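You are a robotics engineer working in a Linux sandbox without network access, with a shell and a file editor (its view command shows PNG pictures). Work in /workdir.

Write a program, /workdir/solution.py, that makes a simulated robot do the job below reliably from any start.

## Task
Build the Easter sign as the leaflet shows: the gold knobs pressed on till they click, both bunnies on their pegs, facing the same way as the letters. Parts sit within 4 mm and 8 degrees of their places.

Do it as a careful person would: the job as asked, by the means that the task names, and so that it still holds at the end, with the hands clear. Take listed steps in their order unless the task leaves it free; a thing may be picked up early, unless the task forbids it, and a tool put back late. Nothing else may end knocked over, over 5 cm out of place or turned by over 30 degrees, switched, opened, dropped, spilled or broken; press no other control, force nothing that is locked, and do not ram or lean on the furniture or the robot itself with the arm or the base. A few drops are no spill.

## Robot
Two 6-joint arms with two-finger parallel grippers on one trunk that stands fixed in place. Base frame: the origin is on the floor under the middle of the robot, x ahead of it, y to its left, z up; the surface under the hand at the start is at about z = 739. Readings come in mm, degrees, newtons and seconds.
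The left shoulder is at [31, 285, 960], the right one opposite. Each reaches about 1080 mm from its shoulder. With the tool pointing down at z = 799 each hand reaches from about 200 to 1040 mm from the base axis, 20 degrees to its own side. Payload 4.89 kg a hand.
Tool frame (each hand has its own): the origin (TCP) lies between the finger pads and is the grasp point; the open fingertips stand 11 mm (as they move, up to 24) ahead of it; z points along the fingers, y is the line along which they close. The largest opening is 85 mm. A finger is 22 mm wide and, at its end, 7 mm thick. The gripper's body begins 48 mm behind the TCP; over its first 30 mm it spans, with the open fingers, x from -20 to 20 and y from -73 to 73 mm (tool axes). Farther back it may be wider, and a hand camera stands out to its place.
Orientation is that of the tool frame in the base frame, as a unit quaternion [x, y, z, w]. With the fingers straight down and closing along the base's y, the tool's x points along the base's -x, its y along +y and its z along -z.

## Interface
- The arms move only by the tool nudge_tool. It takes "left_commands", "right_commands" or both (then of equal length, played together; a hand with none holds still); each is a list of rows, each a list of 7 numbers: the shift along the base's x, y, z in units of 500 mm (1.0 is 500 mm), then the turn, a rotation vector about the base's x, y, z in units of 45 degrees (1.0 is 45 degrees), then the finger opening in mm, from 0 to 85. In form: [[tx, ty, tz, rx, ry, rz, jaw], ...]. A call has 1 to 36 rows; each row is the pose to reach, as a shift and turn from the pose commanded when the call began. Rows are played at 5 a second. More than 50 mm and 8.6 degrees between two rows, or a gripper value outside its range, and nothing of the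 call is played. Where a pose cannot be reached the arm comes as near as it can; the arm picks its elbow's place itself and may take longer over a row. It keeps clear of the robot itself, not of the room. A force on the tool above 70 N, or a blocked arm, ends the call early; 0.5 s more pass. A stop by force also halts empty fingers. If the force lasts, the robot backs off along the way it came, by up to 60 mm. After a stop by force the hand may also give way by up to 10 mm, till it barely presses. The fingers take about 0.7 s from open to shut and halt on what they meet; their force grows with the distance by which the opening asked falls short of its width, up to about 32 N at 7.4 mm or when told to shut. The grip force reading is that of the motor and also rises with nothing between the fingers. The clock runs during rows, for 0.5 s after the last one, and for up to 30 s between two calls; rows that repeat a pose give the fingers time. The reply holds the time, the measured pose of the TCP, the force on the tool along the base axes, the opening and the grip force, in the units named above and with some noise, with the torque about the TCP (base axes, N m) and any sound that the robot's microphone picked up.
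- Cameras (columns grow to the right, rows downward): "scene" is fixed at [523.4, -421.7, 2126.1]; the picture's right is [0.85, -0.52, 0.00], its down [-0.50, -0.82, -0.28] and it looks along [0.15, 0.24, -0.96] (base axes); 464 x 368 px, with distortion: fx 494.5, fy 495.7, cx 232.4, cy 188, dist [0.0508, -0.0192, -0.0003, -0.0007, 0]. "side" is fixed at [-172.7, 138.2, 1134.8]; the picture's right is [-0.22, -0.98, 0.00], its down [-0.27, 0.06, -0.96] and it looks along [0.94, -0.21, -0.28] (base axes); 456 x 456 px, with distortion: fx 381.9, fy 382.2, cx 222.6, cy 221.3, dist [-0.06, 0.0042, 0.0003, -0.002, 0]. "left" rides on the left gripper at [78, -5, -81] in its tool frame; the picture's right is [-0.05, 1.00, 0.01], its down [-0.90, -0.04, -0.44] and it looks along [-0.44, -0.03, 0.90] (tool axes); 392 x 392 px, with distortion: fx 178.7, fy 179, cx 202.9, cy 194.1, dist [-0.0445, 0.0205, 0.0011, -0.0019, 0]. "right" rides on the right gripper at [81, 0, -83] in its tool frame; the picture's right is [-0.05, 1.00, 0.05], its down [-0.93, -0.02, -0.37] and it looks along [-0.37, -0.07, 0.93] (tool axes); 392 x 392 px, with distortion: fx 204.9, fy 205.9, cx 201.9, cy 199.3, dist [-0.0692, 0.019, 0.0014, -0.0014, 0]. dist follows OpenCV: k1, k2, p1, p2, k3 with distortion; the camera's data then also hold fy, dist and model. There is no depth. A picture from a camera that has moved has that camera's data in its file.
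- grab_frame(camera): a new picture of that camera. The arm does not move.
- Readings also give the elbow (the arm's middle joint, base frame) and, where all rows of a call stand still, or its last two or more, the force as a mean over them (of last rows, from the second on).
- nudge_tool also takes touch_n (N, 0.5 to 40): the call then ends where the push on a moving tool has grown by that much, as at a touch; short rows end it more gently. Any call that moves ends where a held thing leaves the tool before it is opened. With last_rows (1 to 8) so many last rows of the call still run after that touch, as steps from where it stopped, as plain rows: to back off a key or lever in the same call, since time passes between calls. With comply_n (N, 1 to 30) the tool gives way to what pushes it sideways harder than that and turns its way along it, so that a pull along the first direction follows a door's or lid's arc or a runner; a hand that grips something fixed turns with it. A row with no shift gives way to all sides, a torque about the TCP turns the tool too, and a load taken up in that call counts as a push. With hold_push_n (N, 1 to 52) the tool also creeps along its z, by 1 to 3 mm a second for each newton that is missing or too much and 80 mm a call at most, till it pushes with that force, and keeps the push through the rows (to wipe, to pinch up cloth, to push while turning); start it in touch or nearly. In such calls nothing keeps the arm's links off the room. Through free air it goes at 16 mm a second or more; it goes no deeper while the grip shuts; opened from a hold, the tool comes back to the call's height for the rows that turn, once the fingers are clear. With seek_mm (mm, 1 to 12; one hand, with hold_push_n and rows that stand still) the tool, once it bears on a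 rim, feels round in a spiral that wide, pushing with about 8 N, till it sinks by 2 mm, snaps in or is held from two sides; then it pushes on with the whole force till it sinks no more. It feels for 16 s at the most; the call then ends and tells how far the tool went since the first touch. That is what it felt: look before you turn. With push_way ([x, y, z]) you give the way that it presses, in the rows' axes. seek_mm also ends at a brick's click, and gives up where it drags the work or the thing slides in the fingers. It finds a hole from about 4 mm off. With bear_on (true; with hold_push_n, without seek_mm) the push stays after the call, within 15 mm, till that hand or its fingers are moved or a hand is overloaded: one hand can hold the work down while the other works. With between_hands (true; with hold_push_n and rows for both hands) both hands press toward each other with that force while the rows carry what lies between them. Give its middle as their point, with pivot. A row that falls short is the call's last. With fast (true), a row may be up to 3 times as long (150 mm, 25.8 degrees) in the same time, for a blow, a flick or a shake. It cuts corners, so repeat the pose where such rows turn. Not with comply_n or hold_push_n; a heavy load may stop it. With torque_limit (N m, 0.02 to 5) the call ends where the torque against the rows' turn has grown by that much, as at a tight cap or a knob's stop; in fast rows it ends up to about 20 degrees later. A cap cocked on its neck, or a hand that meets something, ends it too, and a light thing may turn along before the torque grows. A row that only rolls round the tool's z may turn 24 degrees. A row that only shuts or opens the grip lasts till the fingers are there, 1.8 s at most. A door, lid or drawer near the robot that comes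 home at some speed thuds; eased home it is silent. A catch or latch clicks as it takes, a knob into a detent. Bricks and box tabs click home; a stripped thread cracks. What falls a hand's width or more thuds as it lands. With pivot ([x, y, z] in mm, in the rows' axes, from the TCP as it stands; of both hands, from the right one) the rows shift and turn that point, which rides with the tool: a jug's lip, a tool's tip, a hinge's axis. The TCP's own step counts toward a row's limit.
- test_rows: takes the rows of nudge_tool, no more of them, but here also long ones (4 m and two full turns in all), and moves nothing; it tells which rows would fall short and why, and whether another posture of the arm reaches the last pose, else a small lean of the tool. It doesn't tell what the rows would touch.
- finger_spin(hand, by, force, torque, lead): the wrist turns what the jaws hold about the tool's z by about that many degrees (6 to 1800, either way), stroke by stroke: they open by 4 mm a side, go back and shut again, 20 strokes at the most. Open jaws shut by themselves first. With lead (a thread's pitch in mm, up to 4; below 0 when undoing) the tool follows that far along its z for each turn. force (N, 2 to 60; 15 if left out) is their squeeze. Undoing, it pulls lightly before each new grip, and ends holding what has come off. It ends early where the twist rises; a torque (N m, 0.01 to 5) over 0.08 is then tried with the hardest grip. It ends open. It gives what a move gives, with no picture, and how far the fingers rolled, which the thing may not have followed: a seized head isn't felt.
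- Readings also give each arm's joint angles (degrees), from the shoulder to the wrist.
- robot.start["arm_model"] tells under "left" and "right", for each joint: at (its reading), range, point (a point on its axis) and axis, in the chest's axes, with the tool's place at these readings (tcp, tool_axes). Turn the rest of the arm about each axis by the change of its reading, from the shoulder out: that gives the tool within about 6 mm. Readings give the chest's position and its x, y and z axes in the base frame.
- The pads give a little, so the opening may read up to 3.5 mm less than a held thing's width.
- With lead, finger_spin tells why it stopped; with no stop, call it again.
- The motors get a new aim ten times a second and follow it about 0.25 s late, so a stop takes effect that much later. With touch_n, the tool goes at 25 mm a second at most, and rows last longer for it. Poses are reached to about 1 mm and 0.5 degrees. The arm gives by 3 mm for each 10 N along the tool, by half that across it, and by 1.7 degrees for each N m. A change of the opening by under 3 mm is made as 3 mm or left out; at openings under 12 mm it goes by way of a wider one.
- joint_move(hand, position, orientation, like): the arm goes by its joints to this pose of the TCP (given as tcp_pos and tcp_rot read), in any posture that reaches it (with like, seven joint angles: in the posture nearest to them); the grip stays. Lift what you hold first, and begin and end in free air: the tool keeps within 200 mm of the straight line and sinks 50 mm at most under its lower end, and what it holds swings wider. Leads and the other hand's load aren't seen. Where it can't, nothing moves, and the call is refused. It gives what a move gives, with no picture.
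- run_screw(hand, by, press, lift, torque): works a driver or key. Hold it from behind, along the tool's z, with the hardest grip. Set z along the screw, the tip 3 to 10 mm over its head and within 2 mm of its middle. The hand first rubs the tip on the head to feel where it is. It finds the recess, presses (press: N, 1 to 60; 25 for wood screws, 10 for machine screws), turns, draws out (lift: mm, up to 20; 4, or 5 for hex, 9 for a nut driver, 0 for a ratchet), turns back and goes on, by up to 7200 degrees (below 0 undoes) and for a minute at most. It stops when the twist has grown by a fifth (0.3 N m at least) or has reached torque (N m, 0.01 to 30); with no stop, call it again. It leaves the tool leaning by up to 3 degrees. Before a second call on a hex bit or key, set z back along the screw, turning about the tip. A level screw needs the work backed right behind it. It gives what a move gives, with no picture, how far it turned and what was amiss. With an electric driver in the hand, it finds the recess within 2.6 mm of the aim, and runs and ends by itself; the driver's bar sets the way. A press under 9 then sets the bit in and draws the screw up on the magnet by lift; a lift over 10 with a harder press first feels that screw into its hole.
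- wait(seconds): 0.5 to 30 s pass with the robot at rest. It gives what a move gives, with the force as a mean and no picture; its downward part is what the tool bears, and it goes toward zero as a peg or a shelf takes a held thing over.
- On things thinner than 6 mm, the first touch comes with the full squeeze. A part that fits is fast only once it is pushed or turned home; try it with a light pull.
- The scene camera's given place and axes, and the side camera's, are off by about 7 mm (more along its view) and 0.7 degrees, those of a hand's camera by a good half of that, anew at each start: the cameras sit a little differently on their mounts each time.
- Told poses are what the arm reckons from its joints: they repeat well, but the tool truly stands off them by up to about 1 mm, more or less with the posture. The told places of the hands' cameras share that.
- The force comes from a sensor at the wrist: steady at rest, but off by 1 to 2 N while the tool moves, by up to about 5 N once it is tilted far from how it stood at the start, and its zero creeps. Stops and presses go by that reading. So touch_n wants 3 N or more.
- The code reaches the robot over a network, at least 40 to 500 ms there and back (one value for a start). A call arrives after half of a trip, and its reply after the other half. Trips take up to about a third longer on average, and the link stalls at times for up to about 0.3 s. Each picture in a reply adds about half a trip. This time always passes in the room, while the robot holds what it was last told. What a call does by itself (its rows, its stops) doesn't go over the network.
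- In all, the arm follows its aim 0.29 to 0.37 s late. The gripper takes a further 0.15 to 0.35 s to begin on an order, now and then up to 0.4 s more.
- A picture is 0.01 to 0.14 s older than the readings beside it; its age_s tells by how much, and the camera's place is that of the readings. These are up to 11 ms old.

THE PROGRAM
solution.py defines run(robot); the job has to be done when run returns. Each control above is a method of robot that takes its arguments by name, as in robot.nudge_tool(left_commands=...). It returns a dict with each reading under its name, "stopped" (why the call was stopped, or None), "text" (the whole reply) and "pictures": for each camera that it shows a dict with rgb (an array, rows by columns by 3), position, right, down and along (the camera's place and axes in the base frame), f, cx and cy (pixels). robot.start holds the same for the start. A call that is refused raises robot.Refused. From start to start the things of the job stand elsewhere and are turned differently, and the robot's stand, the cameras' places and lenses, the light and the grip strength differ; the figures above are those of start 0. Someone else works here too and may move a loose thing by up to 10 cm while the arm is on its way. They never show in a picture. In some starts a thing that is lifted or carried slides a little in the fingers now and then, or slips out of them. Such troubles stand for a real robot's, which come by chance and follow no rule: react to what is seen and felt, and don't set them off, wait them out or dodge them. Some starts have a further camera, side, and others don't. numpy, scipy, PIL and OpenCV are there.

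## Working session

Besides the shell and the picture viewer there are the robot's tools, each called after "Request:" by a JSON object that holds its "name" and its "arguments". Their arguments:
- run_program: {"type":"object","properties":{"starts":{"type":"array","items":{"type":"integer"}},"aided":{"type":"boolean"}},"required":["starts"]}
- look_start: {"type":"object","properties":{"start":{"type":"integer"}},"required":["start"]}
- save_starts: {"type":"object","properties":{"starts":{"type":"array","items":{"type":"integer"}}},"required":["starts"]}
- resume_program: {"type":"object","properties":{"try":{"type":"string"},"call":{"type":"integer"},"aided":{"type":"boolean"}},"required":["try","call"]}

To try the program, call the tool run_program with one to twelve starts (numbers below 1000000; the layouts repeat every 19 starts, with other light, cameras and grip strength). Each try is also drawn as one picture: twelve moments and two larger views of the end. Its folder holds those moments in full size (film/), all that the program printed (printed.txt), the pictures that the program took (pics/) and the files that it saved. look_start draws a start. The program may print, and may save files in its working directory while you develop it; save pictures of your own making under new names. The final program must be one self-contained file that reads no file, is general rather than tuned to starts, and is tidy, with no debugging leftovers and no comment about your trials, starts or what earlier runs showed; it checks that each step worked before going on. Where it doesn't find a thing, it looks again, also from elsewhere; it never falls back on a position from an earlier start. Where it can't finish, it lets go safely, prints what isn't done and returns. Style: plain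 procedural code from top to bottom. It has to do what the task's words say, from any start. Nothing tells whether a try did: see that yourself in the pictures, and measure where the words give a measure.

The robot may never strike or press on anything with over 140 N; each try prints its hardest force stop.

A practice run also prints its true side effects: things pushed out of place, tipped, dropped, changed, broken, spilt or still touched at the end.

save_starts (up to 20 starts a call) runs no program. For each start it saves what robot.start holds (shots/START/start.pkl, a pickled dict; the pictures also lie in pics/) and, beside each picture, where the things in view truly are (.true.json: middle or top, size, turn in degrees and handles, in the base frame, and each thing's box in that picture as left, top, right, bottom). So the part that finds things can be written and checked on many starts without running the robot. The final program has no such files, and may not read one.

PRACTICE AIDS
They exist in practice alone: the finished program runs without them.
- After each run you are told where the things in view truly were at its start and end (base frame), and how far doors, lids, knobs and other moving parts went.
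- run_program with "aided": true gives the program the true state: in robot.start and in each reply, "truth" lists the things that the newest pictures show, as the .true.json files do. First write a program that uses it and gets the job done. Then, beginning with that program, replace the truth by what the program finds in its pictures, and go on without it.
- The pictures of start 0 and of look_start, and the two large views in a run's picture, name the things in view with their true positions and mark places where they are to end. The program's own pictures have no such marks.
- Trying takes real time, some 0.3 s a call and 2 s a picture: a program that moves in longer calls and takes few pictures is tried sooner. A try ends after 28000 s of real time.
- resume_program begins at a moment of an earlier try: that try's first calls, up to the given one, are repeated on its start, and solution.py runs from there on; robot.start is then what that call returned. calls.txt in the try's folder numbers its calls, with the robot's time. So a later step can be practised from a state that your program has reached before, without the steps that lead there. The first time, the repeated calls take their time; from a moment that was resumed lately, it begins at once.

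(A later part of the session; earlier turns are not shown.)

```bash
cd /workdir && cat src/h_handle.py src/i_run.py
```

```text
# ---------------------------------------------------------------- keeping track of parts

def middle_of(part):
    return carry(part.pose, part.shape["middle"])


def look_closely(job, point, hand=None, yaws=(-55, 55), distance=150.0, slant=0.45):
    """Pictures of a point from different sides."""
    hand = hand or HANDS[int(point[0] > 0)]
    views = []
    for yaw in yaws:
        pose = vantage(job, hand, point, yaw, distance, slant)
        if pose is not None:
            travel(job, hand, pose)
            if job.jaw[hand] < 85 and not any(part.hand for part in job.parts):
                drive(job, hand, [], jaw=85, rest=0)
            views.append(photograph(job, hand))
    return views


def look_at(job, part, hand=None):
    """Close pictures of a part; of the rail from end to end, of a loose knob from all round."""
    if part.kind == "rail":
        return [view for x, yaw in ((-100, -30), (0, 0), (100, 30))
                for view in look_closely(job, carry(part.pose, (x, 0, 4)), hand, [yaw])]
    if part.kind == "knob" and part.pose[2, 3] < 40:
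        return look_closely(job, middle_of(part), hand, (-135, -45, 45, 135), 115, 0.8)
    if part.kind == "picket":
        return look_closely(job, middle_of(part), hand, (-60, 35), 165, 0.65)
    return look_closely(job, middle_of(part), hand)


def missing(job):
    return [part for part in job.parts if part.pose is None and part.hand is None]


def find_missing(job):
    """Looks for lost parts where they were last glimpsed, then over the whole table from new angles."""
    for k, (offset, yaw) in enumerate((((0, 0), 0), ((70, 60), 60), ((-40, -50), -60))):
        for part in missing(job) * 2:
            if part.pose is None and part.hint is not None:
                hint, part.hint = part.hint, None
                review(job, look_closely(job, hint, None, (yaw - 80, yaw, yaw + 80), 190), tumbled=True)
        if missing(job):
            review(job, [view for hand in HANDS for view in survey(job, hand, offset, yaw)], tumbled=k > 0)


def has_slid(job, views):
    """Whether the base or the mat has left its place: then the edges that run one way no longer fit."""
    for (name, pose), axis in itertools.product((("base", np.eye(4)), ("mat", job.mat)), (0, 1)):
        shape = job.shapes[name]
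        one_way = dict(shape, length=shape["length"] * (abs(shape["along"][:, axis]) > 0.99))
        borne, length = edge_support(one_way, pose, views, 1.2)
        print("   slid", name, axis, round(borne), round(length)) if borne < 0.47 * length - 7 else 0  # DEV
        if borne < 0.47 * length - 7:
            return True
    return False


def follow_bench(job, hand):
    """Finds the base and the mat again after they have slid. What stands on them has gone along."""
    def found(name, pose):
        starts = [pose @ shift(x, y) for x in (-12, 0, 12) for y in (-12, 0, 12)] + [spot @ pose for spot in spots]
        poses = [fit(job.shapes[name], start, views, [20, 20, 0, 0, 0, 5], (8, 5, 3, 2, 1, 1)) for start in starts]
        return max(poses, key=lambda slide: edge_score(job.shapes[name], slide, views))

    side, spots = -1 if hand == "left" else 1, []
    views = [view for x in (0, 200) for view in look_closely(job, np.array([side * x, -40, 0]), hand, (-40, 40), 300, 0.3)]
    for view in views:
        view.update(camera=eye_pose(job, view), screens=())
        spots.append(job.stand[hand] @ spot_base(view, inverse(job.stand[hand]), 380, 3, range(-20, 21, 2), [job.scale])[1])
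    back, mat = inverse(found("base", np.eye(4))), found("mat", job.mat)
    print("bench", P6(inverse(back)), P6(mat))  # DEV
    for part in job.parts:
        if part.pose is not None and (abs(middle_of(part)[:2]) > BASE_PLATE[-1, :2] * job.scale).any():
            part.pose = back @ mat @ inverse(job.mat) @ part.pose
    job.stand = {name: back @ stand for name, stand in job.stand.items()}
    job.mount, job.mat, job.table, job.leaflet = dict(job.stand), back @ mat, back @ job.table, back @ job.leaflet
    job.screens = furnish(job)


def locate(job, part, hand=None):
    """Measures a part from close by. True if it is about where it was thought to be."""
    before = middle_of(part)
    views = look_at(job, part, hand)
    if has_slid(job, screened(job, views, None)):
        follow_bench(job, views[0]["hand"])
        views = look_at(job, part, hand)
    review(job, views, part)
    found = part.pose is not None and np.linalg.norm(middle_of(part) - before) < 15
    find_missing(job)
    return found and part.pose is not None


def shows_unmoved(job, part, views):
    """False if the views that should show the part don't."""
    views = showing(screened(job, views, part), part.shape, part.pose, least=0.2)
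    pose = fit(part.shape, part.pose, views, [0.5] * 6)
    print("   still", part.name, len(views), round(edge_score(part.shape, pose, views), 2), np.round(apart(pose, part.pose), 1))  # DEV
    return not views or edge_score(part.shape, pose, views) > (0.27 if part.kind == "bunny" else 0.42)


# ---------------------------------------------------------------- picking and putting

def rise(job, hand, by, stride=10.0):
    drive(job, hand, [moved(tool(job, hand), by * UP)], stride=stride, rest=0)


def holding(job, part):
    return opening(job, part.hand) > part.width - 2.5 and "left the tool" not in (job.reply["stopped"] or "")


def bring(job, part, corners, **manner):
    """Moves a held part, and raises if it has slipped from its grip."""
    drive(job, part.hand, corners, **manner)
    if not holding(job, part):
        raise RuntimeError("the %s has slipped" % part.name)


def let_go(job, hand, jaw):
    """Opens the fingers and draws them straight up."""
    drive(job, hand, [], jaw=jaw, rest=0)
    for part in job.parts:
        if part.hand == hand:
            part.pose, part.hand = tool(job, hand) @ part.held, None
    rise(job, hand, 60)


def pick(job, part, move, wary):
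    """Takes a part and lifts it clear. True if the fingers closed on it squarely."""
    hand, pose = move.hand, move.start @ move.grasp
    above = carry(part.pose, part.shape["corners"])[:, 2].max() + 45 - pose[2, 3]
    job.tried.append(pose)
    drive(job, hand, [], jaw=move.jaws[0], rest=0)
    travel(job, hand, moved(pose, above * UP))
    if wary and not shows_unmoved(job, part, [photograph(job, hand)]):
        return False
    unloaded = force(job, hand)
    if not drive(job, hand, [pose], stride=5, touch_n=6):
        rise(job, hand, 1.2)
    there = tool(job, hand)[2, 3] < pose[2, 3] + 4 and (not wary or shows_unmoved(job, part, [photograph(job, hand)]))
    if there:
        drive(job, hand, [], jaw=0, rest=0)
    print("   gap", round(opening(job, hand) - move.width, 1), force(job, hand) - unloaded, P6(inverse(pose) @ tool(job, hand)))  # DEV
    askew = np.linalg.norm((force(job, hand) - unloaded)[:2]) > (4.5 if wary else 9)
    if not there or askew or not max(2, move.width - 5) < opening(job, hand) < move.width + 3:
        let_go(job, hand, move.jaws[0])
        return False
    way, rotation = difference(np.eye(4), inverse(tool(job, hand)) @ pose)
    part.held = shift(way[0], 0, way[2]) @ turn(y=rotation[1]) @ inverse(move.grasp)
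    part.pose, part.hand, part.width = None, hand, opening(job, hand)
    in_fence = part.kind == "picket" and lean(move.start) < 45 and abs(move.start[0, 3]) < POST_X[1]
    bring(job, part, [moved(pose, (100 if in_fence else 40) * UP)], stride=6)
    job.tried.pop()
    return True


def check_hold(job, part, felt=False):
    """Measures anew where the part sits between the pads; felt tells that a touch has just settled its height.

    One picture says little about distance, so a shift along the line of sight counts only where it is plain.
    Gives the views.
    """
    views = screened(job, [photograph(job, part.hand)], part)
    wrist = views[0]["tool"]
    believed = wrist @ part.held
    middle = carry(part.held, part.shape["middle"])
    unsure = wrist[2, :3] if felt else middle - job.eye[part.hand][:3, 3]
    about = wrist @ shift(*middle) @ turn(y=np.degrees(np.arctan2(unsure[0], unsure[2])))
    angles = (0,) if part.kind == "knob" else (0, -7, 7)

    def best_fit(starts, depth, swing):
        poses = [fit(part.shape, about @ shift(x, 0, z) @ turn(y=angle) @ inverse(about) @ believed, views,
                     [1, 0.3, depth, 0.1, swing, 0.1], about=about) for x, z, angle in starts]
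        return max(((edge_score(part.shape, pose, views) - 0.008 * sum(apart(pose, believed)), pose) for pose in poses),
                   key=lambda item: item[0])

    plain = best_fit([(x, 0, 0) for x in (0, -3, 3, -6, 6)], 0, 0)
    free = best_fit(itertools.product((0, -5, 5), (0,) if felt else (0, -6, 6), angles), 1.5 * (not felt), len(angles) > 1)
    way, angle = apart(plain[1] @ shift(*part.shape["middle"]), free[1] @ shift(*part.shape["middle"]))
    score, pose = free if part.kind != "knob" and free[0] > plain[0] + 0.06 and (way > 4.5 or angle > 3) else plain
    print("   hold", len(LOG) - 1, [(round(float(s), 2), P6(inverse(wrist @ shift(*middle)) @ p @ inverse(part.held) @ shift(*middle))[[0, 1, 2, 4]].round(1).tolist()) for s, p in (plain, free)], score == free[0])  # DEV
    if score > 0.35:
        part.held = inverse(wrist) @ pose
        part.held[1, 3] += middle[1] - carry(part.held, part.shape["middle"])[1]
    views[0]["screens"] = views[0]["screens"] + [(part.shape, wrist @ part.held)]
    return views


def over(part, pose, height):
    """The tool's pose that holds the part at some height over a pose."""
    return moved(pose @ inverse(part.held), height * UP)


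def height_over(job, part, pose):
    return tool(job, part.hand)[2, 3] - over(part, pose, 0)[2, 3]


def hover(job, part, pose, height):
    """Carries the held part to some height over a pose and checks the hold. Gives the views from there."""
    travel(job, part.hand, over(part, pose, height))
    if not holding(job, part):
        raise RuntimeError("the %s has slipped" % part.name)
    return check_hold(job, part)


def set_down(job, part, pose, jaw):
    hover(job, part, pose, HOVER)
    bring(job, part, [over(part, pose, DROOP), over(part, pose, -40)], stride=3, touch_n=4)
    let_go(job, part.hand, jaw)


def insert(job, part, goal):
    """Lowers the held part into its seat, feeling for it where the part lands on the rim. True once it is in."""
    hand, entry = part.hand, ENTRY.get(part.kind, SLOT_DEPTH) * job.scale
    if has_slid(job, hover(job, part, goal, entry + HOVER)):
        follow_bench(job, hand)
        hover(job, part, goal, entry + HOVER)
    across = unit(tool(job, hand)[:3, 1] * (1, 1, 0))
    for x, y in ((0, 0), (0, 0), (2, 0), (-2, 0), (0, 1.8), (0, -1.8), (4, 0), (-4, 0)):
        aim = moved(goal, x * np.cross(UP, across) + y * across)
        bring(job, part, [over(part, aim, entry + 16), over(part, aim, -10)], stride=3, touch_n=7)
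        short = height_over(job, part, goal)
        print("   short", abs(x) + abs(y), P6(inverse(goal) @ tool(job, hand) @ part.held), force(job, hand))  # DEV
        if short < 0.72 * entry:
            if short > 2.5 and part.kind != "knob":
                bring(job, part, [over(part, aim, -15)], stride=2, touch_n=15)
                print("   firm", height_over(job, part, goal))  # DEV
            return True
        bring(job, part, [moved(tool(job, hand), DROOP * UP)], stride=5, rest=0)
        if short < entry + HOVER:
            part.held = moved(part.held, tool(job, hand)[2, :3] * (entry - short))
            check_hold(job, part, felt=True)
    return False


def push_home(job, hand, forces):
    """Presses straight down, harder and harder, till there has been a click."""
    for newtons in forces:
        if not job.clicks:
            drive(job, hand, [], rest=5, hold_push_n=newtons, push_way=[0, 0, -1])
            print("   push", newtons, P6(tool(job, hand)), force(job, hand))  # DEV


def press_knob(job, part, hand):
    """Presses a knob that sits on its dowel with the closed fingertips."""
    top = middle_of(part) + 11 * job.scale * UP
    poses = [shift(*top) @ pointing(bearing(job, hand, top), tilt) @ shift(z=-tip_reach(0)) for tilt in (0, 8, 15)]
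    pose = next((pose for pose in poses if posture(job, hand, moved(pose, 60 * UP)) is not None), poses[-1])
    travel(job, hand, moved(pose, 50 * UP))
    drive(job, hand, [], jaw=0, rest=0)
    drive(job, hand, [moved(pose, -6 * UP)], stride=5, touch_n=5)
    push_home(job, hand, (20, 35, 52))
    rise(job, hand, 50)


def put_aside(job, part):
    """Sets a held part down on a clear spot of the mat, right below it if there is one."""
    pose = levelled(part.shape, tool(job, part.hand) @ part.held)
    below = moved(pose, (MAT_Z * job.scale - carry(pose, part.shape["corners"])[:, 2].min()) * UP)
    bare = (clearance(skin([part.shape["bulk"]], 5), below, upstanding(job, part)) > 5
            and (abs(carry(inverse(job.mat), below[:3, 3]) / job.scale - MAT.mean(0)) < (500, 165, 99)).all())
    balls, around = gripper_skin(min(85, round(part.width + 12))), obstacles(job)
    for spot in [below] * bool(bare) + set_downs(job, part, pose, (0, -30, 30, -90, 90, 180)):
        if leeway(job, part.hand, [over(part, spot, height) for height in (6, 60)], balls, around) > 0:
            set_down(job, part, spot, part.width + 12)
            return
    raise RuntimeError("no room to set the %s down" % part.name)


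def recover(job):
    """Leaves the hands empty and raised. A part that has slipped may still hang in the fingers by its top."""
    for part in [part for part in job.parts if part.hand]:
        hand = part.hand
        drive(job, hand, [], rest=4)
        if opening(job, hand) > 2 and not holding(job, part):
            top = carry(tool(job, hand) @ part.held, part.shape["corners"])[:, 2].max()
            tips = carry(tool(job, hand), tip_reach(part.width) * UP)[2]
            part.held = moved(part.held, tool(job, hand)[2, :3] * min(0, tips + 15 - top))
            part.width = opening(job, hand)
        try:
            if opening(job, hand) > 2:
                put_aside(job, part)
        except (RuntimeError, job.robot.Refused):
            if opening(job, hand) > 2:
                drive(job, hand, [moved(tool(job, hand), -(tool(job, hand)[2, 3] + 25) * UP)], stride=5, touch_n=4)
                let_go(job, hand, part.width + 12)
        if part.hand:
            part.hint, part.hand = tool(job, hand)[:3, 3] * (1, 1, 0), None
            rise(job, hand, max(0.0, 150 - tool(job, hand)[2, 3]))


# ---------------------------------------------------------------- the job

def is_at(part, goal):
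    """Whether the part sits at a place, with a margin against the task's 4 mm and 8 degrees."""
    if part.pose is None:
        return False
    count = SYMMETRY.get(part.kind, 1)
    turned = 0 if part.kind == "knob" else min(apart(part.pose @ turn(z=360 * k / count), goal)[1] for k in range(count))
    return np.linalg.norm(middle_of(part) - carry(goal, part.shape["middle"])) < 3 and turned < 6.5


def list_steps(job, letters, bunnies):
    """The leaflet's steps, each a list of places with the name of the part that goes there."""
    def place(name, x, y, z, yaw=0.0):
        return SimpleNamespace(name=name, goal=shift(*np.multiply((x, y, z), job.scale)) @ turn(z=yaw), tries=0)

    return [[place("post", x, FENCE_Y, -SLOT_DEPTH) for x in POST_X],
            [place("rail", 0, FENCE_Y, RAIL_Z)],
            [place("knob", x, FENCE_Y, KNOB_Z) for x in POST_X],
            [place("picket", x, FENCE_Y, -SLOT_DEPTH) for x in PICKET_X],
            [place(name, x, LETTER_Y, -SLOT_DEPTH) for name, x in zip(letters, LETTER_X)],
            [place(name, *peg, BUNNY_YAW) for name, peg in zip(bunnies, PEGS)]]


def vacant(job, places):
    return [place for place in places if not any(part.place is place for part in job.parts)]


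def choose(job, places):
    """The place to fill next, a part for it and its first move. Parts that are hard to get at wait for the others."""
    options = []
    for place in places:
        loose = [part for part in job.parts if part.name == place.name and part.place is None and part.pose is not None]
        for part in sorted(loose, key=lambda part: apart(part.pose, place.goal)[0]):
            move = plan(job, part, place.goal)
            options.append((move.cost if move else 999, place.tries, place, part, move))
            if move and move.cost < 60 and place.tries < 3:
                return options[-1][2:]
    return min(options, key=lambda option: option[0] + 30 * option[1])[2:]


def install(job, place, part, hand):
    """One try at bringing a part to its place, or nearer to it.

    A knob counts as placed once it has clicked on its dowel, any other part once pictures show it there.
    """
    if not locate(job, part, hand):
        return
    hand, job.clicks = hand or HANDS[int(place.goal[0, 3] > 0)], 0
    if not is_at(part, place.goal):
        move = plan(job, part, place.goal, (hand,)) or plan(job, part, place.goal)
        if move is None:
            raise RuntimeError("no way to grasp the %s" % part.name)
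        print(part.name, move.hand, round(move.cost), move.final, P6(part.pose), "#", len(LOG))  # DEV
        hand = move.hand
        if not pick(job, part, move, wary=part.misses % 3 < 2):
            part.misses += 1
            return
        if not move.final:
            part.staged += 1
            set_down(job, part, move.end, move.jaws[1])
            return
        job.clicks = 0
        if not insert(job, part, move.end):
            put_aside(job, part)
            raise RuntimeError("the %s didn't go in" % part.name)
        if part.kind == "knob":
            push_home(job, hand, (22,))
        let_go(job, hand, move.jaws[1])
        if part.kind != "knob" or not job.clicks:
            locate(job, part, hand)
        print("   =>", part.pose is not None and P6(inverse(move.end) @ part.pose), is_at(part, place.goal))  # DEV
    if part.kind == "knob" and not job.clicks and is_at(part, place.goal):
        press_knob(job, part, hand)
    if part.kind == "knob" and job.clicks:
        part.pose, part.place = place.goal, place
    elif is_at(part, place.goal) and (part.kind != "knob" or place.tries > 3):
        part.place = place


def inspect(job):
    """Looks the sign over; a part that has left its place counts as loose again. The knobs lock the fence's frame."""
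    views = [view for x, yaws in ((-110, (-50, 20)), (110, (-20, 50)))
             for view in look_closely(job, np.array([x, 0.0, 30.0]), None, yaws, 170, 0.7)]
    for part in job.parts:
        if part.place and part.kind not in ("post", "rail", "knob") and not shows_unmoved(job, part, views):
            place, part.place = part.place, None
            locate(job, part)
            if is_at(part, place.goal):
                part.place = place


def build(job):
    """Fills the places step by step, until a last look finds none empty or one of them can't be filled."""
    checked = True
    while True:
        try:
            find_missing(job)
            places = next((vacant(job, step) for step in job.steps if vacant(job, step)), None)
            if not places and not checked:
                checked = True
                inspect(job)
                continue
            if not places or missing(job) or max(place.tries for place in places) > 12:
                return
            place, part, move = choose(job, places)
            place.tries, checked = place.tries + 1, False
            install(job, place, part, move and move.hand)
        except (RuntimeError, job.robot.Refused) as trouble:
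            print("Trouble:", trouble)
            recover(job)
            job.troubles += 1
            if job.troubles > 20:
                return


def run(robot):
    job = new_job(robot)
    try:
        views = get_acquainted(job)
        job.steps = list_steps(job, *read_leaflet(job, views))
        review(job, views)
        build(job)
        park(job, job.busy or "right")
    except (RuntimeError, robot.Refused) as trouble:
        print("Stopped:", trouble)
    left = [place.name for step in job.steps for place in vacant(job, step)]
    print("The sign is built." if job.steps and not left else "Not done: " + (", ".join(left) or "the whole sign"))
```

```bash
cd /workdir && cat src/f_setup.py src/g_plan.py; cat lib.py | head -120; cat sm.py lg.sh pics.py build.py
```

```text
# ---------------------------------------------------------------- getting to know the bench

def find_sign(job):
    """Sets the sign's frame roughly, from the fixed cameras, else from the hands'."""
    guess = shift(720, 0, 772) @ turn(z=-90)
    for again in (False, True):
        for name in [name for name in ("scene", "left", "right", "side") if name in job.robot.start["pictures"]]:
            reply = job.robot.grab_frame(camera=name) if again else job.robot.start
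            view = make_view(reply["pictures"][name])
            score, pose, _ = spot_base(view, guess, 640, 4, np.arange(-85, 86, 2.5), [job.scale])
            if score > 0.018:
                job.stand = {hand: inverse(pose) for hand in HANDS}
                job.mount = dict(job.stand)
                return
        for hand in HANDS:
            park(job, hand)
    raise RuntimeError("the base is not in sight")


def furnish(job, easel=EASEL):
    """Lists what the hands keep clear of, such as the wall at the table's right end. Gives what may hide a part."""
    job.shapes = kit_shapes(job.scale)
    bench = bench_shape(job.shapes, job.mat)
    room = [carry(job.table, piece * job.scale) for piece in (TABLE, box(645, 900, -1500, 900, -800, 1500))]
    job.fixtures = [obstacle(piece) for piece in room + bench["pieces"] + [carry(job.leaflet, easel)]]
    return [(bench, np.eye(4)), (make_shape([LEAFLET], spacing=8), job.leaflet)]


def calibrate(job, hand, views, shape, spread, matches=()):
    """Adjusts the sign's frame, the camera's seat on the hand and the kit's size until the views agree."""
    def shape_in(view):
        return lambda x: inverse(view["camera"] @ twist(x[6:])) @ twist(x) @ np.diag([x[12] / 100] * 3 + [1])

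    values = prior = np.r_[np.zeros(12), 100 * job.scale]
    for reach in (100, 20, 3):
        values = adjust([(edges, shape_in(view)) for edges, view in zip(matches, views)], values, prior, spread, reach)
    for reach in (2, 1.5, 1, 1):
        terms = [(match_edges(shape, shape_in(view)(values), view, reach), shape_in(view)) for view in views]
        values = adjust(terms, values, prior, spread, reach)
    job.stand[hand] = inverse(twist(values)) @ job.stand[hand]
    job.eye[hand] = job.eye[hand] @ twist(values[6:])
    job.scale = values[12] / 100
    return [aim_view(job, view) for view in views]


def study_base(job, hand):
    """Looks at the base from several sides and calibrates on it."""
    side = -1 if hand == "left" else 1
    base = make_shape([BASE_PLATE], BASE_RIMS, spacing=3.5)
    views, matches = [], []
    for x, yaw, tilt, back in ((20, 0, 0, 190), (30, -75, 0, 150), (100, -20, -18, 140), (0, 10, 22, 160),
                               (30, 75, 0, 150)):
        for ease in (0, 1, 2, 3):
            pose = (shift(side * (x + 40 * ease), -25 - 20 * ease) @ pointing(yaw, tilt + 4 * ease)
                    @ shift(-25, 0, -back))
            if leeway(job, hand, [pose], gripper_skin(85), job.fixtures, 20) >= 20:
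                travel(job, hand, pose)
                view = photograph(job, hand)
                score, spot, scale = spot_base(view, inverse(job.stand[hand]), 300, 2, np.arange(-4, 4.1),
                                               np.arange(0.86, 1.1, 0.015))
                if score > 0.018:
                    view["hidden"] = grow(view["hidden"], 10)
                    spot = fit(base, job.stand[hand] @ spot @ np.diag([scale] * 3 + [1]), [view], [9, 9, 9, 1, 1, 2])
                    views.append(view)
                    matches.append(match_edges(base, inverse(view["camera"]) @ spot, view, 1))
                break
    if len(views) < 3:
        raise RuntimeError("the %s camera doesn't show the base well enough" % hand)
    return calibrate(job, hand, views, base, [40, 40, 40, 0.05, 0.05, 5, 4, 4, 7, 0.4, 0.4, 0.4, 5], matches)


def touch_base(job, hand):
    """Feels the base's top with the fingertips, which settles how far the camera sits behind them."""
    side = -1 if hand == "left" else 1
    spots = [shift(side * x * job.scale, y * job.scale, tip_reach(14) + 0.3) @ pointing()
             for x, y in ((60, 6), (120, 6), (150, -42), (182, -42))]
    spot = next((spot for spot in spots if posture(job, hand, moved(spot, 60 * UP)) is not None), None)
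    if spot is None:
        return
    travel(job, hand, moved(spot, 60 * UP))
    drive(job, hand, [moved(spot, 16 * UP)], jaw=14, stride=15)
    if not drive(job, hand, [moved(spot, -8 * UP)], stride=3, rest=0, touch_n=5):
        error = tool(job, hand)[2, 3] - spot[2, 3]
        if abs(error) < 6:
            job.stand[hand] = shift(z=-error) @ job.stand[hand]
            job.eye[hand] = shift(z=-error) @ job.eye[hand]
    drive(job, hand, [moved(spot, 60 * UP)], stride=15)
    drive(job, hand, [], jaw=85, rest=0)


def colour_cast(views):
    """How a camera tints the mat and the base."""
    found = []
    for ys, z in (((-200, -180, -160), MAT_Z), ((-45, 0, 10), 0)):
        points = np.array([(x, y, z) for x in range(-150, 151, 10) for y in ys], float)
        rgb = np.vstack([values[shown] for values, shown in (glance(view, view["smooth"], points) for view in views)])
        found.append(np.median(tones(rgb), axis=0))
    return (np.mean(found, axis=0) - (-0.02, -0.14, 4.89)).astype(np.float32)


def find_leaflet(views, scale):
    """The leaflet's pose; it stands on its easel somewhere behind the base."""
    def best_of(guesses, reaches):
        poses = [fit(shape, guess, views, [20, 20, 0, 0, 0, 4], reaches) for guess in guesses]
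        return max(poses, key=lambda pose: edge_score(shape, pose, views))

    shape = make_shape([LEAFLET], spacing=8)
    rough = best_of([shift(x, 134 * scale, TABLE_Z * scale + 4.5) for x in range(-120, 121, 24)], (12, 8, 5, 3, 2, 1))
    return best_of([shift(*rough[:3, 3]) @ shift(y=y) @ turn(z=yaw)
                    for y in range(-16, 17, 8) for yaw in range(-9, 10, 3)], (5, 3, 2, 1))


def read_leaflet(job, views):
    """The letters and the bunnies from left to right, as the leaflet's plan from above shows them."""
    def darkest_and_bluest(x0, x1, y0, y1):
        points = [(x, y, 0) for x in np.arange(x0, x1, 1.5) for y in np.arange(y0, y1, 1.5)]
        points = carry(job.leaflet @ turn(x=60), points)
        seen = [tones(rgb[0]) - view["cast"] for view in views
                for rgb, shown in [glance(view, view["smooth"], points)] if shown.all()]
        if not seen:
            raise RuntimeError("the leaflet's plan is not in sight")
        return np.median([(patch[:, 2].min(), (patch[:, 1] - patch[:, 0]).max()) for patch in seen], axis=0)

    first, fifth = darkest_and_bluest(48, 59, 27, 40)[1], darkest_and_bluest(125, 136, 27, 40)[1]
    left, right = darkest_and_bluest(14, 30, 28, 48)[0], darkest_and_bluest(173, 189, 28, 48)[0]
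    vowels = ["pink E", "purple E"][::1 if first < fifth else -1]
    return ([vowels[0], "yellow A", "green S", "blue T", vowels[1], "orange R"],
            ["black bunny", "beige bunny"][::1 if left < right else -1])


def get_acquainted(job):
    """Finds the sign, calibrates both hands and surveys the table. Gives the views."""
    find_sign(job)
    furnish(job, LEAFLET * (1.5, 1, 1) + (0, 100, -30))
    park(job, "right")
    bench, views, scales = bench_shape(kit_shapes(1.0), job.mat), [], []
    for hand in HANDS:
        seen = study_base(job, hand)
        touch_base(job, hand)
        seen += survey(job, hand)
        slips = [np.r_[difference(job.told_eye[hand], view["told_eye"])] for view in seen]
        job.told_eye[hand] = moved(job.told_eye[hand], *np.mean(slips, axis=0).reshape(2, 3))
        seen = [aim_view(job, view) for view in seen]
        job.cast[hand] = colour_cast(seen)
        views += calibrate(job, hand, seen, bench, [3, 3, 0, 0.1, 0.1, 0.5, 3, 3, 3, 0.3, 0.3, 0.3, 1])
        scales.append(job.scale)
    job.scale = float(np.mean(scales))
    job.leaflet = find_leaflet(views, job.scale)
    job.screens = furnish(job)
    job.grasps = {kind: list_grasps(kind, job.shapes[kind], job.scale) for kind in GRIPS}
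    job.parts = [SimpleNamespace(name=name, kind=kind, colour=colour, shape=job.shapes[kind], pose=None, hint=None,
                                 hand=None, held=None, width=0.0, misses=0, staged=0, place=None)
                 for name, kind, colour in KIT]
    return [aim_view(job, view) for view in views]


def new_job(robot):
    job = SimpleNamespace(robot=robot, reply=robot.start, scale=0.96, parts=[], fixtures=[], screens=[], busy=None,
                          jaw=dict.fromkeys(HANDS, 85.0), mount=dict.fromkeys(HANDS, np.eye(4)),
                          cast=dict.fromkeys(HANDS, 0.0), steps=[], troubles=0, clicks=0, tried=[])
    job.aim = {hand: told_tool(job, hand) for hand in HANDS}
    job.told_eye = {hand: inverse(job.aim[hand]) @ make_view(robot.start["pictures"][hand])["told"] for hand in HANDS}
    job.eye = dict(job.told_eye)
    job.mat = job.table = job.leaflet = np.eye(4)
    return job


# ---------------------------------------------------------------- choosing a grasp

def pinches(kind, shape, scale):
    """The direction, middle, width and cost of each way to pinch a part. A bunny may have to be taken any way round."""
    found = [(np.eye(3)[axis], np.multiply(point, scale), width * scale, cost) for axis, point, width, cost in GRIPS[kind]]
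    for across in unit(egg((0, 0, 0), 1, count=200))[:100 * (kind == "bunny")]:
        low, high = shape["corners"][np.argsort(shape["corners"] @ across)[[0, -1]]]
        skew = np.linalg.norm(np.cross(high - low, across))
        if skew < 13:
            found.append((across, (low + high) / 2, (high - low) @ across, 35 + 2 * skew))
    return found


def list_grasps(kind, shape, scale):
    """Poses of the tool in a part's frame, the widths between the pads, and costs that grow as the hold gets poor."""
    bites = {"knob": (6, 4.5), "bunny": (9, 7.5, 6, 4.5)}.get(kind, np.arange(9, -10, -1.5))
    grasps = []
    for across, point, width, cost in pinches(kind, shape, scale):
        level = shift(*point) @ aligning((0, 1, 0), across)
        pads = [(x, side * (0.475 * width - 0.8), tip_reach(width) - z)
                for side in (-1, 1) for x in range(-10, 11, 2) for z in range(1, 24, 2)]
        for angle, bite, aside in itertools.product(range(0, 360, 15), bites, (0, -6, 6)):
            pose = level @ turn(y=angle) @ shift(aside, 0, bite - tip_reach(width))
            area = 4 * (depth_inside(shape, carry(pose, pads)).max(1) > 0).reshape(2, -1).sum(1).min()
            if area >= 20:
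                grasps += [(pose @ turn(z=roll), width, cost + 9 - bite + abs(aside) + 1000 / area) for roll in (0, 180)]
    return [np.array(column) for column in zip(*grasps)]


def strain(job, hand, part, pose):
    """For each grasp on the part at a pose, a cost for the arm's posture, and for having failed there before."""
    grasps, widths, _ = job.grasps[part.kind]
    tools = pose @ grasps
    tilt = np.degrees(np.arccos(np.clip(-tools[:, 2, 2], -1, 1)))
    wrist = np.linalg.norm((tools[:, :3, 3] - 242 * tools[:, :3, 2] - shoulder(job, hand))[:, :2], axis=1)
    roll = tools[:, :3, 1] @ pointing(bearing(job, hand, pose[:3, 3]))[:3, 1]
    crossing = max(0.0, pose[0, 3] * (1 if hand == "left" else -1))
    cost = (tilt / 4 + tilt ** 2 / 150 + 2 * (1 - roll) + 60 * np.maximum(-roll - 0.7, 0) + crossing / 10
            + np.maximum(abs(wrist - 570) - 190, 0) / 5)
    for tried in job.tried:
        cost += 20 * (np.abs((tools - tried)[:, :3] * (40, 40, 40, 1)).max(axis=(1, 2)) < 15)
    tips = tools[:, 2, 3] + np.vectorize(tip_reach)(widths) * tools[:, 2, 2] - 11 * abs(tools[:, 2, 0])
    floor = carry(pose, part.shape["corners"])[:, 2].min()
    return np.where((tilt < 78) & (abs(tools[:, 2, 1]) < 0.62) & (tips > floor - (8 if part.kind in ("knob", "rail") else 0)), cost, np.inf)


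def finger_room(job, hand, pose, width, around):
    """The opening that leaves the fingers most room on their way down to a pose, and a cost for a tight fit."""
    best, choice = 0.7, None
    for margin in (10, 6, 4, 2.5):
        jaw = min(85, round(width + 2 * margin))
        if margin > best and leeway(job, hand, [pose], gripper_skin(jaw), around) > 0.6:
            gap = leeway(job, hand, [moved(pose, rise * UP) for rise in (6, 20, 45, 100)], gripper_skin(jaw), around, best)
            if min(gap, 6) > best:
                best, choice = min(gap, 6), jaw
    return choice, 2.5 * (6 - best) ** 2 if choice else np.inf


def best_move(job, part, start, ends, hands=HANDS):
    """The cheapest way to take a part from a pose to one of some others with one grasp, or None."""
    count = SYMMETRY.get(part.kind, 1)
    stations = [[pose @ turn(z=360 * k / count) for pose in poses for k in range(count)] for poses in ([start], ends)]
    grasps, widths, hold = job.grasps[part.kind]
    costs = [np.array([[strain(job, hand, part, pose) for hand in hands] for pose in poses]) for poses in stations]
    total = hold + costs[0].min(0) + costs[1].min(0)
    around, jaws = obstacles(job, but=part), {}
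    hulls = [[obstacle(carry(pose, part.shape["bulk"])) for pose in poses] for poses in stations]
    while np.isfinite(total.min()):
        h, g = np.unravel_index(total.argmin(), total.shape)
        keys = [(end, costs[end][:, h, g].argmin(), h, g) for end in (0, 1)]
        untried = [key for key in keys if key not in jaws]
        if not untried:
            return SimpleNamespace(cost=total[h, g], hand=hands[h], grasp=grasps[g], width=widths[g],
                                   start=stations[0][keys[0][1]], end=stations[1][keys[1][1]],
                                   jaws=[jaws[key] for key in keys])
        end, k = untried[0][:2]
        jaws[untried[0]], extra = finger_room(job, hands[h], stations[end][k] @ grasps[g], widths[g],
                                              around + [hulls[end][k]])
        costs[end][k, h, g] += extra
        total[h, g] = hold[g] + costs[0][:, h, g].min() + costs[1][:, h, g].min()
    return None


def upstanding(job, part):
    """The obstacles that rise above the mat, but for a part."""
    return [thing for thing in obstacles(job, but=part) if thing[2][2] > MAT_Z * job.scale + 1]


def set_downs(job, part, rest, yaws):
    """Poses of the part on the clearest spots of the mat, in front of the base.

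    A knob is so low that slanting fingers reach the mat a little before it does.
    """
    around = upstanding(job, part)
    spots = [job.mat @ shift(*np.multiply((x, y, MAT_Z), job.scale))
             for x in range(-300, 301, 30) for y in (-200, -170)]
    spots.sort(key=lambda spot: abs(spot[0, 3] - rest[0, 3] / 2) / 30
               - clearance(np.array([[0, 0, 5, 0]]), spot, around, 60))
    spots = [spots[0], next(spot for spot in spots if apart(spot, spots[0])[0] > 100)]
    corners, drop = carry(rest, part.shape["corners"]), 4.5 if part.kind == "knob" else 0.5
    centred = moved(rest, -np.r_[carry(rest, part.shape["middle"])[:2], corners[:, 2].min() - drop])
    return [spot @ turn(z=yaw) @ centred for spot in spots for yaw in yaws]


def plan(job, part, goal, hands=HANDS):
    """The next move for a part: to its goal, else onto its foot on the mat, else to lie handily there."""
    here, tipped = shift(*part.pose[:3, 3]), lean(part.pose)
    choices = [] if part.kind == "knob" and tipped > 10 else [(0, [goal])]
    if part.kind != "picket":
        choices.append((60, set_downs(job, part, here, range(0, 360 // SYMMETRY.get(part.kind, 1), 30))))
    if tipped > 45:
        righting = unit(np.cross(part.pose[:3, 2], UP) + 0.1 * part.pose[:3, 0]) * min(90, tipped - 60)
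        rest = moved(part.pose, 0, righting * (tipped > 120))
        rest = here @ turn(x=90) if part.kind == "knob" else levelled(part.shape, rest)
        toward_reader = -90 - np.degrees(np.arctan2(rest[1, 2], rest[0, 2]))
        choices.append((150 + 100 * part.staged, set_downs(job, part, rest, toward_reader + np.array([-30, 0, 30]))))
    best = None
    for detour, ends in choices:
        if best is None or best.cost > detour:
            move = best_move(job, part, part.pose, ends, hands)
            if move and (best is None or move.cost + detour < best.cost):
                best, move.cost, move.final = move, move.cost + detour, detour == 0
    return best
import glob,pickle,time,sys
for _f in sorted(glob.glob('/workdir/src/*.py'))+['/workdir/dev/harness.py']:
    exec(compile(open(_f).read(),_f,'exec'))
from mont import mont
def loadviews(path):
    D=pickle.load(open(path,'rb'));V=[]
    for v in D['views']:
        w=make_view(v);w['camera']=v['camera']
        if 'hand' in v: w['hidden']=grow(silhouette(w,gripper_pieces(v['jaw'])[:13],inverse(D['eye'][v['hand']])),3)
        V.append(w)
    return D,V
def crop(v,P,r,size=300,draw=()):
    c=carry(inverse(v['camera']),P);u=project(v,c);h=r*v['f']/np.linalg.norm(c)*np.linalg.norm(c)/c[2];z=size/2/h
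    M=np.array([[z,0,size/2-z*u[0]],[0,z,size/2-z*u[1]]]);im=cv2.warpAffine(np.ascontiguousarray(np.asarray(v['rgb'],np.uint8)[...,::-1]),M,(size,size),flags=cv2.INTER_CUBIC)
    for sh,T in draw:
        C=inverse(v['camera'])@T
        for q in project(v,carry(C,sh['points'][seen_edges(sh,C,v)])):
            cv2.circle(im,tuple(int(round(a)) for a in (q-u)*z+size/2),1 if size>330 else 0,(0,255,0) if size>330 else (255,0,0),-1)
    return im
KIND=dict(pink='E',yellow='A',green='S',blue='T',purple='E',orange='R',black='bunny',beige='bunny',post='post',rail='rail',picket='picket')
def trueposes(D,s,K):
    from tr import truth
    out=[]
    for t in (truth(s).values() if isinstance(s,int) else s):
        n=[k for k in KIND if k in t['name']][0];h='left' if t['centre'][1]>inverse(D['mount']['left'])[1,3] else 'right'
        T=D['mount'][h]@shift(*t['centre'])@turn(z=t['yaw']-86*(KIND[n]=='bunny'))@shift(*-K[KIND[n]]['middle'])
        out.append((n,T,t['tilt']))
    return out
def loadrun(d):
    D=pickle.load(open(f'runs/{d}/views.pkl','rb'));K=kit_shapes(D['scale'])
    job=SimpleNamespace(scale=D['scale'],stand=D['mount'],mount=dict(D['mount']),eye=D['eye'],told_eye=D['told_eye'],cast=D['cast'],fixtures=D['fixtures'],K=K,D=D,
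        parts=[],mat=np.eye(4),table=np.eye(4),leaflet=D['leaflet'] if len(D['leaflet']) else np.eye(4),tried=[])
    job.screens=furnish(job)
    return job
def getview(job,i):
    v=job.D['views'][i];w=make_view(v);w['cast']=job.cast[v['hand']]
    w['hidden']=grow(silhouette(w,gripper_pieces(v['jaw'])[:13],inverse(job.eye[v['hand']])),3);return w
def atcall(job,c): return [i for i,v in enumerate(job.D['views']) if v['call']<=c][-1]
def setparts(job,i):
    job.parts=[SimpleNamespace(name=n,kind=k,colour=c[2],shape=job.K[k],pose=P,hand=h,held=H,place=None,hint=None,misses=0,staged=0,width=0) for (n,k,P,h,H),c in zip(job.D['views'][i]['parts'],KIT)];return job.parts
def toolat(job,c,h):
    import re,json
    t=job.D['texts'][c][2];g=lambda k:json.loads(re.search(h+'_'+k+r': (.*)',t)[1])
    return job.stand[h]@frame(Rotation.from_quat(g('tcp_rot')).as_matrix(),g('tcp_pos')),g('wrist_force'),g('wrist_torque'),g('finger_gap')
def truthat(job,c,word):
    v=job.D['views'][atcall(job,c)];M=job.stand[v['hand']];yaw=P6(M)[5]
    return [(carry(M,t['centre']).round(1).tolist(),round((t['yaw']+yaw+90)%180-90),t['tilt']) for t in v['truth'] if word in t['name']]
# compact summary of run logs
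import sys,re,glob
for d in sorted(sum([glob.glob('/workdir/runs/'+a+'*') for a in sys.argv[1:]],[])):
    print('==',d.split('/')[-1]);cur=''
    for l in open(d+'/log.txt'):
        l=re.sub(r'\s+',' ',l).strip().replace('[ ','[').replace(' ]',']');w=l.split()
        show=False
        if re.search(r'(left|right) \d+ (True|False) \[',l): cur=w[0]+'#'+w[-1];continue
        if w[0]=='still': show=float(re.search(r' \d (\S+) \[',l)[1])<(.33 if 'bunny' in l else .5) and ' 0 0.0 ' not in l
        elif w[0]=='refit': show=float(re.search(r'(True|False) (\S+)',l)[2])<(.53 if 'True' in l else .36)
        elif w[0]=='gap': show=abs(float(w[1]))>1.2
        elif w[0]=='hold':
            r=eval(l[l.index('['):l.rindex(']')+1]);show=w[-1]=='True' or abs(r[0][1][0])>1.5 or r[0][0]<.3
        elif w[0]=='short': show=w[1]!='0' or float(w[4])>4 or float(w[4])<-2.5
        elif w[0]=='=>': show=w[-1]!='True'
        elif w[0]=='push': show=w[1]=='52'
        elif w[0]=='search': show=float(re.search(r' (0\.\d+) ',l)[1])<.55 or int(w[-1])>90
        elif w[0][0]=='#': show=not(l.endswith('touch') and 'heard' not in l or l.endswith('heard: snap'))
        else: show=True
        if show: print(' ',cur,l[:130].replace('; the commanded pose is now the measured one',''))
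cut -c1-${W:-170} /workdir/runs/$1/log.txt | tr -s ' ' | grep -v 'touch$' | sed -e 's/\[ /[/g' -e 's/ \]/]/g' -e 's/; the commanded pose is now the measured one//'
# pics.py RUN call.. : hand pictures at calls
from lib import *
job=loadrun(sys.argv[1]);ims=[]
for c in sys.argv[2:]:
    v=job.D['views'][atcall(job,int(c))];im=np.ascontiguousarray(np.asarray(v['rgb'],np.uint8)[...,::-1]);cv2.putText(im,str(v['call']),(5,20),0,.6,(0,0,255),2);ims.append(im)
mont(ims,3,1,'v/a.png')
import glob,sys
s=''.join(open(f).read() for f in sorted(glob.glob('/workdir/src/*.py')))
if 'final' in sys.argv: s=''.join(l for l in s.splitlines(True) if '# DEV' not in l)
else: s+=open('/workdir/dev/harness.py').read()+open('/workdir/dev/tail.py').read()+''.join(open('/workdir/dev/'+f).read() for f in sys.argv[1:])
compile(s,'solution.py','exec');open('/workdir/solution.py','w').write(s);print(len(s.splitlines()),'lines')
```

```bash
cd /workdir && sh lg.sh 017_start43 | head -90 | cut -c1-220
```

```text
 refit post True 0.78 [0.7 0.2]
post left 8 True [-353.97 49.6 -24.84 0. 0. 5.14] # 72
 still post 1 0.73 [0.3 0.2]
 still post 1 0.83 [0.6 0.5]
 gap 0.1 [0.82 0.46 0.56] [-0.06 0.33 0.02 0.06 -0.09 0.06]
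 hold 80 [(0.71, [-0.1, 0.3, -0.1, 0.0]), (0.72, [-0.5, 0.3, 0.6, 0.5])] False
 short 0 [0.49 -0.19 0.94 -0.22 0.02 -0.22] [-0.35 -0.73 1.3]
 refit post True 0.8 [0.5 0.7]
 => [0.32 0.15 0.83 -0. 0. -0.91] True
 refit post True 0.79 [0.5 0.4]
post left 60 True [-353.81 -14.83 -24.89 -0. 0. -5.59] # 93
 still post 1 0.7 [0.3 0.1]
 still post 1 0.82 [0.7 0.6]
 gap 0.1 [0.54 -0.07 0.1] [-0.65 -0.17 0.78 0.08 0.07 -0.02]
 #100 heard: thud, thud, thud, thud
 hold 101 [(0.51, [0.4, 0.2, 0.3, 0.0]), (0.65, [-1.0, 0.2, 1.6, 2.8])] False
 slid base 1 25 87
bench [-17.64 -0.33 0. 0. 0. 0.16] [-21. -1.13 0. 0. 0. 0.27]
 hold 111 [(0.51, [0.0, 0.2, 0.0, 0.0]), (0.62, [-1.4, 0.1, 1.4, 3.1])] True
 short 0 [0.16 -0.31 -0.21 -0.08 -0.06 0.1] [-0.76 -0.65 0.8]
 refit green S False 0.28 [22.6 2.3]
 refit yellow A False 0.11 [57.4 179.1]
 refit post True 0.78 [0.7 0.6]
 search green S 0.68 [275.93 96.77 -16.02 -171.47 87.93 -88.62] 120
 search yellow A 0.33 [271.76 100.01 37.78 -177.52 2.68 -63.61] 120
 refit blue T False 0.22 [5.4 166.2]
 search blue T 0.81 [375.93 124.66 -33.65 0.08 -0.14 19.9] 127
 search yellow A 0.81 [319.7 124.59 -27.76 -89.94 -0.9 23.55] 127
 => [-0.15 -0.04 0.31 -0. 0. -0.52] True
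 refit rail True 0.95 [6.3 1.4]
rail right 11 True [-7.96 -142.94 -17.11 -0.89 -3.32 173.62] # 133
 still rail 1 0.95 [0.8 0.2]
 still rail 1 0.93 [0.8 0.2]
 gap -0.1 [0.21 -0.13 0.25] [0.77 0.07 0.27 -0.09 0.08 0.14]
 hold 143 [(0.78, [0.7, 0.3, 0.6, 0.0]), (0.79, [0.8, 0.3, 0.3, -0.5])] False
 short 0 [0.42 -0.13 10.93 0.11 -0.22 0.05] [-0.49 -0.13 0.6]
 firm 9.230060847690368
 refit rail True 0.91 [0.4 4.]
 => [0.34 0.72 9.37 -1.04 -3.81 0.19] False
 refit rail True 0.92 [0.1 0.2]
rail right 11 True [-0.31 35.07 64.17 -0.84 -3.86 -179.79] # 161
 still rail 1 0.84 [0.4 0.2]
 still rail 1 0.8 [0.2 0.2]
 gap -0.1 [0.08 0.04 0.16] [-0.79 0.04 -0.39 -0.24 0.16 0.15]
 hold 169 [(0.8, [0.0, 0.3, 0.0, 0.0]), (0.81, [-0.2, 0.3, 0.2, -0.2])] False
 short 0 [0.35 -1.08 0.12 -0.05 0.02 0.11] [0.1 0.11 2.]
 refit rail True 0.91 [0.2 0.1]
 => [0.52 -0.13 0.06 0. 0. 0.15] True
 slid base 0 15 51
bench [-0.09 -0.2 0. -0. 0. 0.02] [-3.39 -1. 0. 0. 0. 0.13]
 refit knob True 0.66 [0.5 0.]
knob left 20 True [24.3 -221.29 -25.59 0. 0. 0.] # 210
 still knob 1 0.79 [0.6 0.]
 still knob 1 0.64 [1.3 0.1]
 gap 0.0 [0.01 0.01 0.52] [0.35 0.7 -0.22 -0.1 0.18 -0.08]
 hold 218 [(0.59, [0.3, 0.2, 0.3, -0.0]), (0.59, [0.4, 0.2, 0.2, 0.0])] False
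 short 0 [0.39 0.19 0.21 0.26 -0.06 0.08] [-0.58 -0.34 1.8]
 #220 heard: snap
 push 22 [-130.4 36.63 87.74 179.61 0.32 -119.81] [-0.6 -0.33 16.27]
 => [1.26 -0.28 -1.79 0.42 -0.61 0.07] True
 refit knob True 0.8 [2.6 0.1]
knob right 14 True [158.33 -158.48 -25.53 0. 0. 0.] # 232
 still knob 1 0.84 [0.5 0.]
 still knob 1 0.81 [1. 0.1]
 gap 0.3 [0.15 -0.04 0.45] [-0.33 -0.2 -0.26 0.35 -0.28 0.13]
 hold 240 [(0.53, [0.0, 0.1, 0.0, -0.0]), (0.72, [1.9, 0.2, -2.2, -0.0])] False
 short 0 [0.78 0.4 1.64 0.11 0.04 -0.08] [0.01 -0.1 2.5]
 #242 heard: snap
 push 22 [131.51 37.64 89.05 179.75 0.81 -90.09] [0.14 -0.68 16.78]
 => [1.58 0.09 -1.56 0.25 -0.53 -0.09] True
 slid base 1 39 109
bench [0.11 0.23 0. 0. 0. -0.02] [-3.31 -0.61 0. 0. 0. 0.09]
 refit picket False 0.05 [5.5 4.7]
 refit picket False 0.13 [26. 19.8]
 refit picket True 0.16 [18.2 23.8]
 refit picket False 0.11 [11.3 15.]
 search picket 0.77 [-258.74 -87.91 5.28 175.86 80.42 178.05] 263
 search picket 0.46 [-278.4 14.31 -4.8 84.18 -2.11 58.74] 263
 search picket 0.46 [-278.4 14.31 -4.8 84.18 -2.11 58.74] 263
 search picket 0.46 [-278.4 14.31 -4.8 84.18 -2.11 58.74] 263
 refit picket False 0.23 [14.8 20.7]
 search picket 0.62 [-279.27 14.92 -4.46 84.16 -5.9 59.03] 269
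 search picket 0.55 [-274.56 44.5 -7.01 82.2 -2.08 92.97] 269
 search picket 0.46 [-213.06 146.02 -7.78 -80.34 80.34 5.01] 269
 search picket 0.46 [-213.06 146.02 -7.78 -80.34 80.34 5.01] 269
 search picket 0.39 [-178.4 312.57 104.39 160.83 63.97 -88.94] 275
 search picket 0.39 [-178.4 312.57 104.39 160.83 63.97 -88.94] 275
 search picket 0.18 [-204.79 197.21 20.14 149.52 60.26 -110.31] 281
 search picket 0.18 [-204.79 197.21 20.14 149.52 60.26 -110.31] 281
 refit orange R False 0.19 [71.1 173.7]
```

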